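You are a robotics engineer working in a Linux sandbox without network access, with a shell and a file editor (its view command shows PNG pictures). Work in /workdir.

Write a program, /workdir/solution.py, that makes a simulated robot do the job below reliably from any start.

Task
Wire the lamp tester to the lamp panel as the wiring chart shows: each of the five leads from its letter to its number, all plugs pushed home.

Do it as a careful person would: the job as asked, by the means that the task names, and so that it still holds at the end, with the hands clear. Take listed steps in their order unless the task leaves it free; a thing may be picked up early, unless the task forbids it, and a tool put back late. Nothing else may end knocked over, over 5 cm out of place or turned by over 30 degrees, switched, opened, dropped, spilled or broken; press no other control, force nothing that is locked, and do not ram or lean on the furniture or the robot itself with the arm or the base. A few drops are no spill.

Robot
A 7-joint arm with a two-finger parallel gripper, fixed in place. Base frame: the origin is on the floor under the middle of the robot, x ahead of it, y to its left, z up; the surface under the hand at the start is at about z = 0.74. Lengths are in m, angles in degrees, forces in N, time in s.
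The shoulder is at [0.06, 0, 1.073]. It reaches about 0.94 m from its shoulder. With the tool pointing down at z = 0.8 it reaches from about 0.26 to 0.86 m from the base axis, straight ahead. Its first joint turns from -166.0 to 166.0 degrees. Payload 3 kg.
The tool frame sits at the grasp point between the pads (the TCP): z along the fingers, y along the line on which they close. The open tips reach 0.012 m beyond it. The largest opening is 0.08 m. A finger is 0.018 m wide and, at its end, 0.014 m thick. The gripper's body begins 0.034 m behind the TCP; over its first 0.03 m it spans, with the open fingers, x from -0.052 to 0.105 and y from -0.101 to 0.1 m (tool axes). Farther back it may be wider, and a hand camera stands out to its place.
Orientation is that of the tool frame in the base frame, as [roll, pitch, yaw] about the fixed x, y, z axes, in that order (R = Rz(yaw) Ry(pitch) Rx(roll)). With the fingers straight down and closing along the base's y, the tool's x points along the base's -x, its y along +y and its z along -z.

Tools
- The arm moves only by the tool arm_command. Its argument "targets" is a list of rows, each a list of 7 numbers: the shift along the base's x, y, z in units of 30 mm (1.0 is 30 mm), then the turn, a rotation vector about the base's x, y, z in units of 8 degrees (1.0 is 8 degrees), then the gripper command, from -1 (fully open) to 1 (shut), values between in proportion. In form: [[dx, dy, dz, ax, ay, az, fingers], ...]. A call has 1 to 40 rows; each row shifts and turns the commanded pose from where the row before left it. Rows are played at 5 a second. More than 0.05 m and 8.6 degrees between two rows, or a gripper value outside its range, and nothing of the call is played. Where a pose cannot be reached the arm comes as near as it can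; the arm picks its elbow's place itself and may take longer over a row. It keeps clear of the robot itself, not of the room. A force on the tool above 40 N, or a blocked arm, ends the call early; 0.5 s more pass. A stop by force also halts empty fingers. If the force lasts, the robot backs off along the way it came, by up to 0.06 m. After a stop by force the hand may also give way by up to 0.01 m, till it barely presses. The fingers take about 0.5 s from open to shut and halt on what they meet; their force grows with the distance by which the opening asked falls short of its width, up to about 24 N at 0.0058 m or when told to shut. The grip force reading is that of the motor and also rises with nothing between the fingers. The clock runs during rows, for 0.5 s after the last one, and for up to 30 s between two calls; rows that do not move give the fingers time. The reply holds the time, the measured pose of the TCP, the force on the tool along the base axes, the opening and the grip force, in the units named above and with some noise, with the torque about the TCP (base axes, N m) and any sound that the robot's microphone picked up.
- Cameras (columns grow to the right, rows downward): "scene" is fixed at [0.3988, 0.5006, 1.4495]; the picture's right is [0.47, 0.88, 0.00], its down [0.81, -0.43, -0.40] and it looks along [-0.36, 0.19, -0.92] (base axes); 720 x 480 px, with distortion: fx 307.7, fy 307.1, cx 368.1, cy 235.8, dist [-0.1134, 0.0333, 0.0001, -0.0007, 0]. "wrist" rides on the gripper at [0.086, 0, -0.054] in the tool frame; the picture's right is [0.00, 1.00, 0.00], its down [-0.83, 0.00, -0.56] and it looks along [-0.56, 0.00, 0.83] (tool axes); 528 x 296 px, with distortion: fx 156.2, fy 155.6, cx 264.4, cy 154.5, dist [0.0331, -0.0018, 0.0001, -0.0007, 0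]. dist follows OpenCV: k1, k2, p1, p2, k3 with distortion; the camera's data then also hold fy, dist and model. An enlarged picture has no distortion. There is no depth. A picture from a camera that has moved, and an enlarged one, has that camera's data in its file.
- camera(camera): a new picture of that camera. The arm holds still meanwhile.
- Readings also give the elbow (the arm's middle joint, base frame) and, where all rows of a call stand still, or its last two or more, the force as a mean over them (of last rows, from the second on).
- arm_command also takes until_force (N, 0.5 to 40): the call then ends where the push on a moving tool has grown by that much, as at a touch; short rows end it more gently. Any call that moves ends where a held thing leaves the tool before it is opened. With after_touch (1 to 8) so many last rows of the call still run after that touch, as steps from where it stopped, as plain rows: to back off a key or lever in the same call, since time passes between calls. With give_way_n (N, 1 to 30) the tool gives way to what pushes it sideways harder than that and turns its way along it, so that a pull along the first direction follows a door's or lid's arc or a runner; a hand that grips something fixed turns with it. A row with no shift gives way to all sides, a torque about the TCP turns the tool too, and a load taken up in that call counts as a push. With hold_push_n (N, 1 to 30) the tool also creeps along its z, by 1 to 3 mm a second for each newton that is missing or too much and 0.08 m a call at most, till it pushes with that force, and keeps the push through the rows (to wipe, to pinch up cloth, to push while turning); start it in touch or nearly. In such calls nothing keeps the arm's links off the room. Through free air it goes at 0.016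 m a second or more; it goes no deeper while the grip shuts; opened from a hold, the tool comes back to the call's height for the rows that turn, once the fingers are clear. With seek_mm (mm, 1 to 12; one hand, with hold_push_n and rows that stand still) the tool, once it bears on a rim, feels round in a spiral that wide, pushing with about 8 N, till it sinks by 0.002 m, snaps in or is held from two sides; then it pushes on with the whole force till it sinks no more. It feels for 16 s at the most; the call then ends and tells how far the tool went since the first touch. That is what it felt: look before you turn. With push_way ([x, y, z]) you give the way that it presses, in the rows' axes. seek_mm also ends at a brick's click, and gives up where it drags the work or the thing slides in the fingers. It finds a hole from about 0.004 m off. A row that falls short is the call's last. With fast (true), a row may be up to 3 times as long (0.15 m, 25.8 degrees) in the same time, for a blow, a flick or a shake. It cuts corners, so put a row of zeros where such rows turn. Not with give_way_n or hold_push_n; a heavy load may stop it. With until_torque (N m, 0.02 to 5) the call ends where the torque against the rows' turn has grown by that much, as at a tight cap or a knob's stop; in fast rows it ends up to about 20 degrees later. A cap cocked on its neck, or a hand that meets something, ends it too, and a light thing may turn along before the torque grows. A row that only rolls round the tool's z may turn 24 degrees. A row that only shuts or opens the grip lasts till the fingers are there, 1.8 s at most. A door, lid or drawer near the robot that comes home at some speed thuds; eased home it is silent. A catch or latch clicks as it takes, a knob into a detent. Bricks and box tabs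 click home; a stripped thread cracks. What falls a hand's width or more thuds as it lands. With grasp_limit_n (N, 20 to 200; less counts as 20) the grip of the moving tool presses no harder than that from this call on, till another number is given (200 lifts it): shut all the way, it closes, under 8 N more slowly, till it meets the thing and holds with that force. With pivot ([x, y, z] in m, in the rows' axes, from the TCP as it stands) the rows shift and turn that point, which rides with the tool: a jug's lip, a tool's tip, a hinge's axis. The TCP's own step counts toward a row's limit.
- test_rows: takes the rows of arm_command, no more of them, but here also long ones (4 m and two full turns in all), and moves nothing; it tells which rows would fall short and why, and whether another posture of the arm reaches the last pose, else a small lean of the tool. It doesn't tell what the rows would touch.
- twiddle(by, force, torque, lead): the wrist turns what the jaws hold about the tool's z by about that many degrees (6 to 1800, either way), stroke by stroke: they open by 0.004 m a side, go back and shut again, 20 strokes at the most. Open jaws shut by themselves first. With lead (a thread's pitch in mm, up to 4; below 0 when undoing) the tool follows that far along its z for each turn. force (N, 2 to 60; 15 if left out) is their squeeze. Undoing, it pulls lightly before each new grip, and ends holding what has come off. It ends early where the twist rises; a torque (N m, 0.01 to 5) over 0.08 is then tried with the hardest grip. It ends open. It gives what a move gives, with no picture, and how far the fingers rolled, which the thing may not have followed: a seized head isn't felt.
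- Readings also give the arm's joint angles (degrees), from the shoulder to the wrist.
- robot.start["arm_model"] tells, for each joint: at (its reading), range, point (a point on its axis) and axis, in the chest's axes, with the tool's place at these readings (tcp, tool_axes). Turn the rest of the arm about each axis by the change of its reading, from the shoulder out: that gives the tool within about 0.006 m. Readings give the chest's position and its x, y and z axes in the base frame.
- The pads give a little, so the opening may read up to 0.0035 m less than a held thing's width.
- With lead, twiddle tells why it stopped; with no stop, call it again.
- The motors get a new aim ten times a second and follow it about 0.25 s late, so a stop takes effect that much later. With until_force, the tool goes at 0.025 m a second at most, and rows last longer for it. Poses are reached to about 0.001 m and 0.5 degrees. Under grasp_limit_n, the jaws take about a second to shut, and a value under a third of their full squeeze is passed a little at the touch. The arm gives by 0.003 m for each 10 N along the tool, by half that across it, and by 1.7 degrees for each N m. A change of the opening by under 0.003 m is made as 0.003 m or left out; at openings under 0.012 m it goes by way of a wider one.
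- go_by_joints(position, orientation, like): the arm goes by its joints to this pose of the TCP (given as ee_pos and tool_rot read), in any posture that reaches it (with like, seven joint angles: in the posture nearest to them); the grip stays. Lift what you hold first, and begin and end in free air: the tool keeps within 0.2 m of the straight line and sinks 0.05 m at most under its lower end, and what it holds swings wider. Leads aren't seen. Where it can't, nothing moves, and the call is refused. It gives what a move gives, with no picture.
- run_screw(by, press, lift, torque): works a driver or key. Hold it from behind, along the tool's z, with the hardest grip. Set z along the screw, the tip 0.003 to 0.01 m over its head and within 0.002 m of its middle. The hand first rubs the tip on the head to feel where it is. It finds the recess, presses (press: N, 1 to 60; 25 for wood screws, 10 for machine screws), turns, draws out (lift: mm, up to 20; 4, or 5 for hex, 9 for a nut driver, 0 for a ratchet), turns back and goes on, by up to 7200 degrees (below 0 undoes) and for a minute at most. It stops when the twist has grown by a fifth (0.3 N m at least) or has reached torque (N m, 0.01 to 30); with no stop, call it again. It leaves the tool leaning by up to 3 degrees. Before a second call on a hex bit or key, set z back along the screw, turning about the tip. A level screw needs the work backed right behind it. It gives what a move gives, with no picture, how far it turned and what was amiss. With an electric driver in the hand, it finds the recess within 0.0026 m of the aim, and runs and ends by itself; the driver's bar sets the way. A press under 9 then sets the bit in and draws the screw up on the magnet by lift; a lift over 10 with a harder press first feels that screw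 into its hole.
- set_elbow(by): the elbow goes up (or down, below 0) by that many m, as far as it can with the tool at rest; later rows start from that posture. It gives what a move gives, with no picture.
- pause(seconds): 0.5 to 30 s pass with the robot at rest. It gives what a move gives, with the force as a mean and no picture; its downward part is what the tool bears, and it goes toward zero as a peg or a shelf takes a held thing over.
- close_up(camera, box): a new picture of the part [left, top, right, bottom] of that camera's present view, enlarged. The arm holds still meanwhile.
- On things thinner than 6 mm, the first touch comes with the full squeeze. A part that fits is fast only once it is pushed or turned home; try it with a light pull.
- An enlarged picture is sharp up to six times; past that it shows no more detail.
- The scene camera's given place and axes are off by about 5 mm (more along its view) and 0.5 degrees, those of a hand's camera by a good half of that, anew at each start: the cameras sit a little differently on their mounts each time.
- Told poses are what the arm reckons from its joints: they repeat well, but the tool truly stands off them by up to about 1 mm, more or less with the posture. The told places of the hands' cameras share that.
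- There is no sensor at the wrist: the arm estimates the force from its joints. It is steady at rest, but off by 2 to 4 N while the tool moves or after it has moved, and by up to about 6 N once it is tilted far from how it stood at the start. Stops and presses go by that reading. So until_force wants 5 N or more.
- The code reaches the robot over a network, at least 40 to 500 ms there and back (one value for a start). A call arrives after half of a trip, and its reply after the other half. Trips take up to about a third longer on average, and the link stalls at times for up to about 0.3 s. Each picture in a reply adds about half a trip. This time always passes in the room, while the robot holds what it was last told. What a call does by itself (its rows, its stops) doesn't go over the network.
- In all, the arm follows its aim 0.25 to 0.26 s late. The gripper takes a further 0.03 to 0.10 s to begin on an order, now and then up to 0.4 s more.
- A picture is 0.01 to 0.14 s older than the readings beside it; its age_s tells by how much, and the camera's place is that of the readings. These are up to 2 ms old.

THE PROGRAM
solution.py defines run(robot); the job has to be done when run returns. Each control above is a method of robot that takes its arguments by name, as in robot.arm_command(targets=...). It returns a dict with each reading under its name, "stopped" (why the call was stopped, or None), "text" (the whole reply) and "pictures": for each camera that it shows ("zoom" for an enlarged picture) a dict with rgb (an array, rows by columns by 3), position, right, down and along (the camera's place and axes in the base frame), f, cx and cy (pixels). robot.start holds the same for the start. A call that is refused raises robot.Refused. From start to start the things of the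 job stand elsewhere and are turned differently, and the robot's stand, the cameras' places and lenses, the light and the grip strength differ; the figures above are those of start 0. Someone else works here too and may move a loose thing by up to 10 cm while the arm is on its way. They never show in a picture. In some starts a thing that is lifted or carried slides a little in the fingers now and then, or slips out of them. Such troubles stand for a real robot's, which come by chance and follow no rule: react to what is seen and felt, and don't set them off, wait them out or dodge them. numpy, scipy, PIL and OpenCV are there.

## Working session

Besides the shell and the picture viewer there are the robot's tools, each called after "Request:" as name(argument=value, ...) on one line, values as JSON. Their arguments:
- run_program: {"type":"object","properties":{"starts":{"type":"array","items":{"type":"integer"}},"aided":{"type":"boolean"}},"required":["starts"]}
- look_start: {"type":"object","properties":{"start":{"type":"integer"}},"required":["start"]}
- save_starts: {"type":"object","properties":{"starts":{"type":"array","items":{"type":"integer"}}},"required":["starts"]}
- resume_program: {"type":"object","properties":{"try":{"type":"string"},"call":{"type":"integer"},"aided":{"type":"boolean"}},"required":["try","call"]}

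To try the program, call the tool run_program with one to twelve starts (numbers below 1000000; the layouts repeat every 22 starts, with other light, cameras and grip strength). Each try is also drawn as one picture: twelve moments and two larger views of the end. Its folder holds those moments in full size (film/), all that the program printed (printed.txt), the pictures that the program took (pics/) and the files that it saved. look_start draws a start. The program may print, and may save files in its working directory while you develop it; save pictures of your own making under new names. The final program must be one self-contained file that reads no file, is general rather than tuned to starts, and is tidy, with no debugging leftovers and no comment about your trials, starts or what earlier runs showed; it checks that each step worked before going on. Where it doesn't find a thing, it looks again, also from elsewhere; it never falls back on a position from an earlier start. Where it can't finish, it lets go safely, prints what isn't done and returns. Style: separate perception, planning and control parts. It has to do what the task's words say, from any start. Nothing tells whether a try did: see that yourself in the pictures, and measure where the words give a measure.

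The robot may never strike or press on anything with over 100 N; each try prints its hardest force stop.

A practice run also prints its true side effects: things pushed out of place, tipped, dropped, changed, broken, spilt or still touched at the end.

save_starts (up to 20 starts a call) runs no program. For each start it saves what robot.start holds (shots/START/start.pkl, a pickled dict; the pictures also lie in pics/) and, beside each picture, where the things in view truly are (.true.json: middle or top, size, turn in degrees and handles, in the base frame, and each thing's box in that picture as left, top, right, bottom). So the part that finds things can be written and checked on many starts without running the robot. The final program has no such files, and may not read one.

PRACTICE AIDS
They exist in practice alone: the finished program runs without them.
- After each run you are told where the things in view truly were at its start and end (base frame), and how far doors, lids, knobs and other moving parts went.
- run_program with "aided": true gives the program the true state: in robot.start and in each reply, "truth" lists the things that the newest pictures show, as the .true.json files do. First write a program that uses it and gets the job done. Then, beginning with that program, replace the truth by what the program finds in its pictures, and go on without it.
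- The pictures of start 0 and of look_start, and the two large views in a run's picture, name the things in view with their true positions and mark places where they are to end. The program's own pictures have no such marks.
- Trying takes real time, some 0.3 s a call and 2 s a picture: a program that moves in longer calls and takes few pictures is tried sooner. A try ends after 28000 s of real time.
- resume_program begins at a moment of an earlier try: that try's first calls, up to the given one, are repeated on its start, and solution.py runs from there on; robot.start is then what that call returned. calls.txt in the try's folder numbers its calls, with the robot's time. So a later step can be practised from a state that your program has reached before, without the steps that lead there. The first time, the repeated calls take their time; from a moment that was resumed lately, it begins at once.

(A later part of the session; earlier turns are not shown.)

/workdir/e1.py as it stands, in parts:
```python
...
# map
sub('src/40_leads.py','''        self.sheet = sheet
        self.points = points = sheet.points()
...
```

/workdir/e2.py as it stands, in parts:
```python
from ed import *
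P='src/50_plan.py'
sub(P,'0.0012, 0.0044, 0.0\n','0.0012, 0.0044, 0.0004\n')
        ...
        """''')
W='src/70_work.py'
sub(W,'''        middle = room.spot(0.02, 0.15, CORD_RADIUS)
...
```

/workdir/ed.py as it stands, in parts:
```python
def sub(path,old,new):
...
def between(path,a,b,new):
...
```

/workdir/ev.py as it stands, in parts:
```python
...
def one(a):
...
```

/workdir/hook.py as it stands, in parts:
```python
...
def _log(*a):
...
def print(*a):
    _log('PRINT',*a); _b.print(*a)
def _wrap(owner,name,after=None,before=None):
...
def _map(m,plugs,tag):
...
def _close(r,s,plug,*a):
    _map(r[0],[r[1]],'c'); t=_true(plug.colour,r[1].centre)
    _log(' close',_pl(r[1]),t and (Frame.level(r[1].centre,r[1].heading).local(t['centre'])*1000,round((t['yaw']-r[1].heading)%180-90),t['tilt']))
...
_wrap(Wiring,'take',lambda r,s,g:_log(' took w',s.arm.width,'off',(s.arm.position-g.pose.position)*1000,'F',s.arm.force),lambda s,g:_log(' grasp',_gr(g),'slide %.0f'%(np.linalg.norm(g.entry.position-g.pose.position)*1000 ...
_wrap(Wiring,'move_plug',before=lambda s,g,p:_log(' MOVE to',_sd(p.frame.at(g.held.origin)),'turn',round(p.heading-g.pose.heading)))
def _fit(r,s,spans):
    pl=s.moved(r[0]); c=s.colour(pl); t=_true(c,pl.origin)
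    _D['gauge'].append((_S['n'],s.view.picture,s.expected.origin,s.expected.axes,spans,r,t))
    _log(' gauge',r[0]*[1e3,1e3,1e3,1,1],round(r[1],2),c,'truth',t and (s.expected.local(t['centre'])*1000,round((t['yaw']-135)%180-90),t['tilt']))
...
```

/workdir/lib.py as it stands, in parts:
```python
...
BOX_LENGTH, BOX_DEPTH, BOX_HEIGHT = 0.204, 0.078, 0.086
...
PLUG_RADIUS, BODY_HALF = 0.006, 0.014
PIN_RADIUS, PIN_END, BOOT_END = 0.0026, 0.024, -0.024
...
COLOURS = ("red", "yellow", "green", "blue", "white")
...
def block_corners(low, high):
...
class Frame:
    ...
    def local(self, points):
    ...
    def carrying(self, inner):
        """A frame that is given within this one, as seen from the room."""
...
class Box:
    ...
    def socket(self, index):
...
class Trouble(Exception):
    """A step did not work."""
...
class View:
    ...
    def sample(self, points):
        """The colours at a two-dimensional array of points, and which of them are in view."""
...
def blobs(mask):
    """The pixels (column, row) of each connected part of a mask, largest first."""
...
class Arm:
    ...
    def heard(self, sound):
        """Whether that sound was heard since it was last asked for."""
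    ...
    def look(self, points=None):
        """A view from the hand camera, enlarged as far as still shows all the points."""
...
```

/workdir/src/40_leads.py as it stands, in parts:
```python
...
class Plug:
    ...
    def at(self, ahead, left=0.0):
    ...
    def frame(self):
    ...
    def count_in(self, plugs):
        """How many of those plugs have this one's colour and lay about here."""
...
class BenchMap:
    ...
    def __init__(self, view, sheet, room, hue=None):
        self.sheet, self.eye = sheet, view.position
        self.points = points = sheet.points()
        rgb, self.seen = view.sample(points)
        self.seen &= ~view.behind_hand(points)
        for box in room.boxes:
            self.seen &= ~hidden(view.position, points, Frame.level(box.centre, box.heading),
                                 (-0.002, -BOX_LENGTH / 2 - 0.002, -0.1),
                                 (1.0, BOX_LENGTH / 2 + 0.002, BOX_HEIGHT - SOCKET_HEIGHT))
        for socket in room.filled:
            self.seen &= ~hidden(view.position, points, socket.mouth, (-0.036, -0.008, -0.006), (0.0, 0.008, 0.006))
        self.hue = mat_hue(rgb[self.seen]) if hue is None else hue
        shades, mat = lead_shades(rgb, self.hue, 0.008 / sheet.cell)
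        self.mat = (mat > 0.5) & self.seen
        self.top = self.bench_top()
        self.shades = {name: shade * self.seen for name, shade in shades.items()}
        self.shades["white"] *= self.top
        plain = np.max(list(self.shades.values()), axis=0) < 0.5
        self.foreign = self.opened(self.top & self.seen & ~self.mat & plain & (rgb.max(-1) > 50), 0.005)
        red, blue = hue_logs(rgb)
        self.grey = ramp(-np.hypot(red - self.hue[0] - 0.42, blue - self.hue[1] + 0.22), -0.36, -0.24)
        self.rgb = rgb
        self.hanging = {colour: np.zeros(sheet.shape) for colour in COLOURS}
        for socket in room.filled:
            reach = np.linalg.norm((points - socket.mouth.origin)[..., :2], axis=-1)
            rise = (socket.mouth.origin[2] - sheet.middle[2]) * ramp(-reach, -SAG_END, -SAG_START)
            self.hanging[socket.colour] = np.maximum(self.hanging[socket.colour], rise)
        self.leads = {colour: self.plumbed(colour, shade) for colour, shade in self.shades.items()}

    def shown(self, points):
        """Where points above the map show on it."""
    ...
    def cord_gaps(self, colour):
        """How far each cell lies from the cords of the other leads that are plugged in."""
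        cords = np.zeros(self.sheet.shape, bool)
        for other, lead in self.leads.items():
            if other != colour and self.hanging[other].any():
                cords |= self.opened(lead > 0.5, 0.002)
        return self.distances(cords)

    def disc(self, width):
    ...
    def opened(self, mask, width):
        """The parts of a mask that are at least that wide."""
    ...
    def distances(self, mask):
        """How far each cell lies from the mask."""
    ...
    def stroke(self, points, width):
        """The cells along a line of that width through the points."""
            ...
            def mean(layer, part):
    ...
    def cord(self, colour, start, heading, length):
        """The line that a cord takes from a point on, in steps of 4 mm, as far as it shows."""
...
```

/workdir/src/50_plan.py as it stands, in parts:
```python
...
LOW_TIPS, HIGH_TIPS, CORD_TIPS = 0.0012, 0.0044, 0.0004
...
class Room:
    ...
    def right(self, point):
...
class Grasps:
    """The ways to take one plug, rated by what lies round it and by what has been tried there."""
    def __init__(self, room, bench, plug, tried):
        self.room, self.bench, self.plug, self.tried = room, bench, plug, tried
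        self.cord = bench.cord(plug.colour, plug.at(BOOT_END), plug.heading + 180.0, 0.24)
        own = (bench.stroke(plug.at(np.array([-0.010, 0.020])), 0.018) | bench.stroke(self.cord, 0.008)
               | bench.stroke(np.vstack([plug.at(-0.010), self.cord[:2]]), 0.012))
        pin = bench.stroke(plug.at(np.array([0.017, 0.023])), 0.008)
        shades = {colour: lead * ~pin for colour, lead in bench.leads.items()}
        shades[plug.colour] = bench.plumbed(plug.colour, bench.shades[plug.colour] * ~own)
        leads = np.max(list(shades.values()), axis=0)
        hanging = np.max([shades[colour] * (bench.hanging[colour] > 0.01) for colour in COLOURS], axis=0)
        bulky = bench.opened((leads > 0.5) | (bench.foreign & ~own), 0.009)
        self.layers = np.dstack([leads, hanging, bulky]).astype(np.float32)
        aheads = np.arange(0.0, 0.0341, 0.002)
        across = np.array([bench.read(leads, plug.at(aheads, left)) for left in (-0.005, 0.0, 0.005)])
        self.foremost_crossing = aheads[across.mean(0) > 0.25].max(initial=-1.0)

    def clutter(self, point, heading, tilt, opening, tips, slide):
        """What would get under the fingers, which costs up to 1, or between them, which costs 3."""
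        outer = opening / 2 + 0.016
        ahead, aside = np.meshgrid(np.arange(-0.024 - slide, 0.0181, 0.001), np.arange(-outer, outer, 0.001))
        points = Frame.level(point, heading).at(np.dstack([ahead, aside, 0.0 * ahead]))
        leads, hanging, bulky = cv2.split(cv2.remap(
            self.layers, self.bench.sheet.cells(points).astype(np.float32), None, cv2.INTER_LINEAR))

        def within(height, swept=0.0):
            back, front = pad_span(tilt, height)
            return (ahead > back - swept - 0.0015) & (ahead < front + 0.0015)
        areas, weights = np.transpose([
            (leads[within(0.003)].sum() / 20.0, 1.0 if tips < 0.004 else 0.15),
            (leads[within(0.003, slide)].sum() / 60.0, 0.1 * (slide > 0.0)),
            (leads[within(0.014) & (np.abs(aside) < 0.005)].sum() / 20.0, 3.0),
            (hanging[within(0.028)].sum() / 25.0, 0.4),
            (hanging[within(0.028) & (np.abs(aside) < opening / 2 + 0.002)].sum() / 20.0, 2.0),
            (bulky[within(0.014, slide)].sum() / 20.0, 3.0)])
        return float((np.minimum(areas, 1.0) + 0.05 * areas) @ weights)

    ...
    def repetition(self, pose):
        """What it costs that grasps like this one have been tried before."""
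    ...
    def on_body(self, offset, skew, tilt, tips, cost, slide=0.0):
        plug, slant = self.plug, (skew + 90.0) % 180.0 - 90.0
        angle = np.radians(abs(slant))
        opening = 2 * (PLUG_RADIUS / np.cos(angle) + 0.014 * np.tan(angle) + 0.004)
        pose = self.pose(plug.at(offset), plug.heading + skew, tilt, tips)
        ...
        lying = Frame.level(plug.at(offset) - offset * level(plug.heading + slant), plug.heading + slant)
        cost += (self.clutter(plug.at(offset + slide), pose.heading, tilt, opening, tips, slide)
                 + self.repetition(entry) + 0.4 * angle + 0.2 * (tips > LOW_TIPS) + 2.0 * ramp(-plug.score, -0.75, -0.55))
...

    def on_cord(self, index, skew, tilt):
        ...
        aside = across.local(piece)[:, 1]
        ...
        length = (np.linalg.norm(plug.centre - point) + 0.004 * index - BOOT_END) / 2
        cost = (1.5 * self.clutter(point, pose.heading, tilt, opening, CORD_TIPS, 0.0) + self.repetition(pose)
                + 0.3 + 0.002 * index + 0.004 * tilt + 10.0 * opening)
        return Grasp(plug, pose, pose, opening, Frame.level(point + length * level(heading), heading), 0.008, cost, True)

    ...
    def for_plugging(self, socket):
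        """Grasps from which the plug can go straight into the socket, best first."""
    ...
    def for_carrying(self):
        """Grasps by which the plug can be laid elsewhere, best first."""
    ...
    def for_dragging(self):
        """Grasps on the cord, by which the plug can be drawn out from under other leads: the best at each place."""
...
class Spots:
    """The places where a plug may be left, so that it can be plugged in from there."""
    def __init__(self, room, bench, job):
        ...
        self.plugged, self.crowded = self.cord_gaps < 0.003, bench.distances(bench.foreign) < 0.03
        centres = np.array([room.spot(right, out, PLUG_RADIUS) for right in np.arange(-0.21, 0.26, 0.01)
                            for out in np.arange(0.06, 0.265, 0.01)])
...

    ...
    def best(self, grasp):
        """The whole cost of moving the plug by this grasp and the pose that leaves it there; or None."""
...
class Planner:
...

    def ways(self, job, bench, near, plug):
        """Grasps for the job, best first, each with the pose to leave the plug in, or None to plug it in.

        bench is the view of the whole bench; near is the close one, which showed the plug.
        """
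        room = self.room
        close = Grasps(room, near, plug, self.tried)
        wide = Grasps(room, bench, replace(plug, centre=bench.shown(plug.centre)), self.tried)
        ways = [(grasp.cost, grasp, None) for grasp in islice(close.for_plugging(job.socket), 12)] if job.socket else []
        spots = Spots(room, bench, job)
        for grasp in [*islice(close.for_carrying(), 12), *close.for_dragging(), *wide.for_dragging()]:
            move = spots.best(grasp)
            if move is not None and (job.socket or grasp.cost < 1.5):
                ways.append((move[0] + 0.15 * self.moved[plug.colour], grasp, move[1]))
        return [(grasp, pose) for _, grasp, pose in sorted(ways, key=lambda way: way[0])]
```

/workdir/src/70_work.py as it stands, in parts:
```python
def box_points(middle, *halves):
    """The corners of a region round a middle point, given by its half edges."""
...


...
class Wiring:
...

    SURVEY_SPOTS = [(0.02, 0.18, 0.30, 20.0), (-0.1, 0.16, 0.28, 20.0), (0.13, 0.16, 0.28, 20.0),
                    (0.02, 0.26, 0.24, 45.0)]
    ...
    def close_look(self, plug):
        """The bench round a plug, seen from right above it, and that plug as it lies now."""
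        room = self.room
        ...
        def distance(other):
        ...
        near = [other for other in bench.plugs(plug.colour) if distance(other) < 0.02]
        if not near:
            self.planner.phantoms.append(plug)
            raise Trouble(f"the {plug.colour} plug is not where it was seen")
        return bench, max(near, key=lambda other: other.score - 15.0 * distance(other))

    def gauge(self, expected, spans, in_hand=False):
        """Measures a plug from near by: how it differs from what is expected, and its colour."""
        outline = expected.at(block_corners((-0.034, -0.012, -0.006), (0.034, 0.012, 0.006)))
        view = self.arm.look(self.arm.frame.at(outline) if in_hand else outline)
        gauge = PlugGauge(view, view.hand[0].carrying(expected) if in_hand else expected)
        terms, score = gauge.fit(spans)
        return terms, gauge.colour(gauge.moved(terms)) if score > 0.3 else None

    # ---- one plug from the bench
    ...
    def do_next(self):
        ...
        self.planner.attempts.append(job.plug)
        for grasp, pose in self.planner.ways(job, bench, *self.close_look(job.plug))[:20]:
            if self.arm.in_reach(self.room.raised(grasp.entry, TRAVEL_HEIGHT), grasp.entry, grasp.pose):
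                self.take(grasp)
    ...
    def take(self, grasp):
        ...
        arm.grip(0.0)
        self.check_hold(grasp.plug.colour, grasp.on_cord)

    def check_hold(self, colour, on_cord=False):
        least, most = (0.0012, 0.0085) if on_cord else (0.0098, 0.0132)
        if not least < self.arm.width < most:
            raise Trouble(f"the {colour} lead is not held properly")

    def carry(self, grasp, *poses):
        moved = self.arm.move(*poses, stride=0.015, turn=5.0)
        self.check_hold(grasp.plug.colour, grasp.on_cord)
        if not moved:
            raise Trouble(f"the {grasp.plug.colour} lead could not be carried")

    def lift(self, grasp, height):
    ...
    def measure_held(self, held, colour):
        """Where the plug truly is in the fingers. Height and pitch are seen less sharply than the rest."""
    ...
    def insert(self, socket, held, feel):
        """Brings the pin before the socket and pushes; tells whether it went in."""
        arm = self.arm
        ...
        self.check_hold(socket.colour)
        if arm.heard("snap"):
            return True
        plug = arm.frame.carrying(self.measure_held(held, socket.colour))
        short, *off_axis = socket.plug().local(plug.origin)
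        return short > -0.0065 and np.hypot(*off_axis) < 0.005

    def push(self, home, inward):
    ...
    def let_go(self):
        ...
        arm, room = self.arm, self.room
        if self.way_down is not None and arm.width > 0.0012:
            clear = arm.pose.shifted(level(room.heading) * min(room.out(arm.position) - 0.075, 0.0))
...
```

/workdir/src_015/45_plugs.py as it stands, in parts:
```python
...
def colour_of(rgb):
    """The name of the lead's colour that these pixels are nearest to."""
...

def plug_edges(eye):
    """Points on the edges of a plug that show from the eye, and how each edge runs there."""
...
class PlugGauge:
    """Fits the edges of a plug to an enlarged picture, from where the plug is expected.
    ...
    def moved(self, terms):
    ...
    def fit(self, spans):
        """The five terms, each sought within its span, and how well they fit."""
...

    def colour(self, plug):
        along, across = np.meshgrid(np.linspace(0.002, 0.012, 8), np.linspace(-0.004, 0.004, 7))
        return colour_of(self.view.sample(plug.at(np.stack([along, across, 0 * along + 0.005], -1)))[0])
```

```bash
cd /workdir; python3 - <<'E'
from ed import *
# cords mask: only in front of the boxes, no specks
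sub('src/40_leads.py','''        self.hanging = {colour''','''        self.in_front = np.abs(room.right(points)) < BOX_LENGTH + 0.04
        self.hanging = {colour''')
sub('src/40_leads.py','''                cords |= self.opened(lead > 0.5, 0.002)
        return self.distances(cords)
''','''                for part in blobs(self.opened(lead > 0.5, 0.002) & self.in_front):
                    cords[part[:, 1], part[:, 0]] |= np.ptp(part, axis=0).max() * self.sheet.cell > 0.015
        return self.distances(cords)
''')
sub('src/45_plugs.py','''def plug_edges(eye):''','''def top_colours(view, plug, back, front):
    """The colours that show on a plug's top, over a stretch of its length."""
    along, across = np.meshgrid(np.arange(back, front, 0.001), np.linspace(-0.004, 0.004, 9))
    return view.sample(plug.at(np.stack([along, across, 0.0 * along + PLUG_RADIUS], -1)))[0].reshape(-1, 3)


def plug_edges(eye):''')
between('src/45_plugs.py','''
    def colour(self, plug):''',None,'''

''')
sub('src/50_plan.py','''        leads = np.max(list(shades.values()), axis=0)
        hanging = np.max([shades[colour] * (bench.hanging[colour] > 0.01) for colour in COLOURS], axis=0)
        bulky = bench.opened((leads > 0.5) | (bench.foreign & ~own), 0.009)
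        self.layers = np.dstack([leads, hanging, bulky]).astype(np.float32)
''','''        leads = np.max(list(shades.values()), axis=0)
        hanging = np.max([shades[colour] * (bench.hanging[colour] > 0.01) for colour in COLOURS], axis=0)
        bulky = bench.opened((leads > 0.5) | (bench.foreign & ~own), 0.009)
        spine = bench.stroke(plug.at(np.array([BOOT_END - 0.004, 0.012])), 0.005)
        riding = np.max([shade * (bench.distances(bench.opened(shade > 0.5, 0.002) & spine) < 0.03)
                         for shade in shades.values()], axis=0)
        self.body_layers = np.dstack([leads, hanging, bulky, riding]).astype(np.float32)
        loose = not bench.hanging[plug.colour].any()
        harmful = np.max([shade for colour, shade in shades.items() if colour != plug.colour or not loose], axis=0)
        self.cord_layers = np.dstack([harmful, hanging, bulky, riding]).astype(np.float32)
''')
sub('src/50_plan.py','''    def clutter(self, point, heading, tilt, opening, tips, slide):
        """What would get under the fingers, which costs up to 1, or between them, which costs 3."""''','''    def clutter(self, layers, point, heading, tilt, opening, tips, slide=0.0):
        """What would get under the fingers, which costs up to 1, or between them, which costs 3.

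        The layers show leads, cords that hang from sockets, bulky things and cords that ride on the plug.
        """''')
sub('src/50_plan.py','''        leads, hanging, bulky = cv2.split(cv2.remap(
            self.layers, ''','''        leads, hanging, bulky, riding = cv2.split(cv2.remap(
            layers, ''')
sub('src/50_plan.py','''            (bulky[within''','''            (riding[within(0.014) & (np.abs(aside) < opening / 2 + 0.002)].sum() / 20.0, 2.0),
            (bulky[within''')
sub('src/50_plan.py','self.clutter(plug.at(offset + slide),','self.clutter(self.body_layers, plug.at(offset + slide),')
sub('src/50_plan.py','self.clutter(point, pose.heading, tilt, opening, CORD_TIPS, 0.0) + self.repetition(pose)\n                + 0.3','self.clutter(self.cord_layers, point, pose.heading, tilt, opening, CORD_TIPS)\n                + self.repetition(pose) + 0.3')
sub('src/50_plan.py','np.arange(-0.21, 0.26, 0.01)','np.arange(-0.21, 0.225, 0.01)')
between('src/50_plan.py','    def ways(self, job, bench, near, plug):',None,'''    def ways(self, job, bench, near, plug):
        """Grasps for the job, best first, each with the pose to leave the plug in, or None to plug it in.

        bench is the view of the whole bench and near is the close one. plug is what that showed,
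        or None; then the lead can still be taken by its cord.
        """
        room = self.room
        wide, ways, moves = Grasps(room, bench, job.plug, self.tried), [], []
        if plug is not None:
            again = Grasps(room, bench, replace(plug, centre=bench.shown(plug.centre)), self.tried)
            wide = again if len(again.cord) > len(wide.cord) - 4 else wide
            close = Grasps(room, near, plug, self.tried)
            moves = [*islice(close.for_carrying(), 12), *close.for_dragging()]
            if job.socket:
                ways = [(grasp.cost, grasp, None) for grasp in islice(close.for_plugging(job.socket), 12)]
        spots = Spots(room, bench, job)
        for grasp in [*moves, *wide.for_dragging()]:
            move = spots.best(grasp)
            if move is not None and (job.socket and plug or grasp.cost < 1.5):
                ways.append((move[0] + 0.15 * self.moved[job.plug.colour], grasp, move[1]))
        return [(grasp, pose) for _, grasp, pose in sorted(ways, key=lambda way: way[0])]


''')
sub('src/70_work.py','(0.02, 0.18, 0.30, 20.0), (-0.1','(0.02, 0.17, 0.31, 23.0), (-0.1')
sub('src/70_work.py','''seen from right above it, and that plug as it lies now."""''','''seen from right above it, and that plug as it lies now, or None."""''')
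sub('src/70_work.py','''        if not near:
            self.planner.phantoms.append(plug)
            raise Trouble(f"the {plug.colour} plug is not where it was seen")
        return bench, max(near, key=lambda other: other.score - 15.0 * distance(other))
''','''        return bench, max(near, key=lambda other: other.score - 15.0 * distance(other), default=None)
''')
sub('src/70_work.py','''        outline = expected.at(block_corners((-0.034, -0.012, -0.006), (0.034, 0.012, 0.006)))
        view = self.arm.look(self.arm.frame.at(outline) if in_hand else outline)
        gauge = PlugGauge(view, view.hand[0].carrying(expected) if in_hand else expected)
        terms, score = gauge.fit(spans)
        return terms, gauge.colour(gauge.moved(terms)) if score > 0.3 else None
''','''        view = self.look_at(self.arm.frame.carrying(expected) if in_hand else expected)
        gauge = PlugGauge(view, view.hand[0].carrying(expected) if in_hand else expected)
        terms, score = gauge.fit(spans)
        return terms, colour_of(top_colours(view, gauge.moved(terms), 0.002, 0.012)) if score > 0.3 else None
''')
sub('src/70_work.py','''    def gauge(self, expected''','''    def look_at(self, plug):
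        return self.arm.look(plug.at(block_corners((-0.034, -0.012, -0.006), (0.034, 0.012, 0.006))))

    def gauge(self, expected''')
sub('src/70_work.py','''        for grasp, pose in self.planner.ways(job, bench, *self.close_look(job.plug))[:20]:
''','''        near, plug = self.close_look(job.plug)
        if plug is None:
            self.planner.phantoms.append(job.plug)
            if job.plug.score < 0.7 or job.plug.count_in(self.planner.phantoms) < 2:
                raise Trouble(f"the {job.plug.colour} plug is not where it was seen")
        for grasp, pose in self.planner.ways(job, bench, near, plug)[:20]:
''')
sub('src/70_work.py','''        self.check_hold(grasp.plug.colour, grasp.on_cord)

    def check_hold(self, colour, on_cord=False):
        least, most = (0.0012, 0.0085)''','''        self.check_hold(grasp.plug.colour, grasp.on_cord)
        if not grasp.on_cord:
            self.check_alone(grasp)

    def check_alone(self, grasp):
        """Makes sure that no other cord lies on the plug between the pads."""
        middle = grasp.lying.local(grasp.pose.position)[0]
        colours = top_colours(self.look_at(grasp.lying), grasp.lying, max(middle - 0.006, -0.012), min(middle + 0.01, 0.012))
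        if np.mean([colour_of(rgb) != grasp.plug.colour for rgb in colours]) > 0.18:
            raise Trouble(f"another cord lies on the {grasp.plug.colour} plug")

    def check_hold(self, colour, on_cord=False):
        least, most = (LEAST_HOLD, 0.0085)''')
sub('src/70_work.py','arm.width > 0.0012:','arm.width > LEAST_HOLD:')
sub('src/70_work.py','''def box_points(''','''LEAST_HOLD = 0.0005


def box_points(''')
sub('src/70_work.py','''        if arm.heard("snap"):
            return True
        plug = arm.frame.carrying(self.measure_held(held, socket.colour))
        short, *off_axis = socket.plug().local(plug.origin)
        return short > -0.0065 and np.hypot(*off_axis) < 0.005
''','''        return arm.heard("snap")
''')
sub('src/70_work.py','tells whether it went in."""','tells whether it snapped in."""')
sub('hook.py','''    _map(r[0],[r[1]],'c'); t=''','''    if r[1] is None: _map(r[0],[],'c'); _log(' close None'); return
    _map(r[0],[r[1]],'c'); t=''')
sub('hook.py','c=s.colour(pl)','c=colour_of(top_colours(s.view,pl,.002,.012))')
sub('hook.py','''_wrap(Wiring,'move_plug\'''','''_wrap(Wiring,'check_hold',before=lambda s,*a:_S.update(w=s.arm.width))
_wrap(globals(),'top_colours',lambda r,v,p,b,f:b<0.001 and _log(' alone',Counter(colour_of(x)[0] for x in r).most_common(3)))
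_wrap(Wiring,'move_plug\'''')
sub('hook.py',"_log('PRINT',*a); ","_log('PRINT',*a,'w',_S.get('w')); ")
E
sh mk.sh; python3 t15.py 018_start16 249 138 206; python3 t15.py 018_start1 212 296 381; python3 t15.py 018_start6 291; python3 t15.py 018_start8 232 269 337 362
```

```text
138 yellow(252,53)h-25s0.90 CLEAR  CORD cost 0.58 skew 123 tilt 0 off -226.2 tips 0.4 slide 0 draw 8 (233,250) hand (211,478) 3.3+1.2s
206 white(3,61)h-21s0.80 CLEAR  CORD cost 0.74 skew 95 tilt 25 off -216.2 tips 0.4 slide 0 draw 8 (3,230) hand (4,450) 2.3+1.5s
249 white(-26,241)h-4s0.84 T5  body cost 0.76 skew 0 tilt 29 off -6.0 tips 4.4 slide 31 draw 8 None 1.5+1.9s
212 red(96,233)h-10s0.95 P2  body cost 0.02 skew 0 tilt 29 off -6.0 tips 1.2 slide 0 draw 8 None 2.3+0.8s
296 yellow(295,59)h-29s0.92 T2  CORD cost 0.56 skew 80 tilt 0 off -220.7 tips 0.4 slide 0 draw 8 (263,160) hand (194,376) 1.5+1.8s
381 blue(97,106)h-79s0.75 P5  body cost 1.74 skew 160 tilt 0 off 0.0 tips 4.4 slide 0 draw 8 (133,100) hand (133,100) 1.9+1.3s
291 white(24,53)h-6s0.73 CLEAR  CORD cost 0.56 skew -8 tilt 0 off -208.6 tips 0.4 slide 0 draw 8 (23,260) hand (21,481) 1.4+1.8s
232 red(37,181)h-16s0.92 P2  body cost 0.33 skew 36 tilt 29 off -8.5 tips 1.2 slide 0 draw 8 None 2.5+1.2s
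269 red(-9,199)h-34s0.91 T1  body cost 0.09 skew 12 tilt 29 off -6.0 tips 1.2 slide 0 draw 8 None 2.3+1.0s
337 yellow(321,69)h18s0.80 CLEAR  CORD cost 0.70 skew 73 tilt 0 off -194.0 tips 0.4 slide 0 draw 8 (323,160) hand (326,388) 1.4+1.0s
362 yellow(278,83)h18s0.74 T2  CORD cost 0.50 skew -10 tilt 0 off -131.8 tips 0.4 slide 0 draw 8 (283,140) hand (293,275) 1.4+1.7s
```

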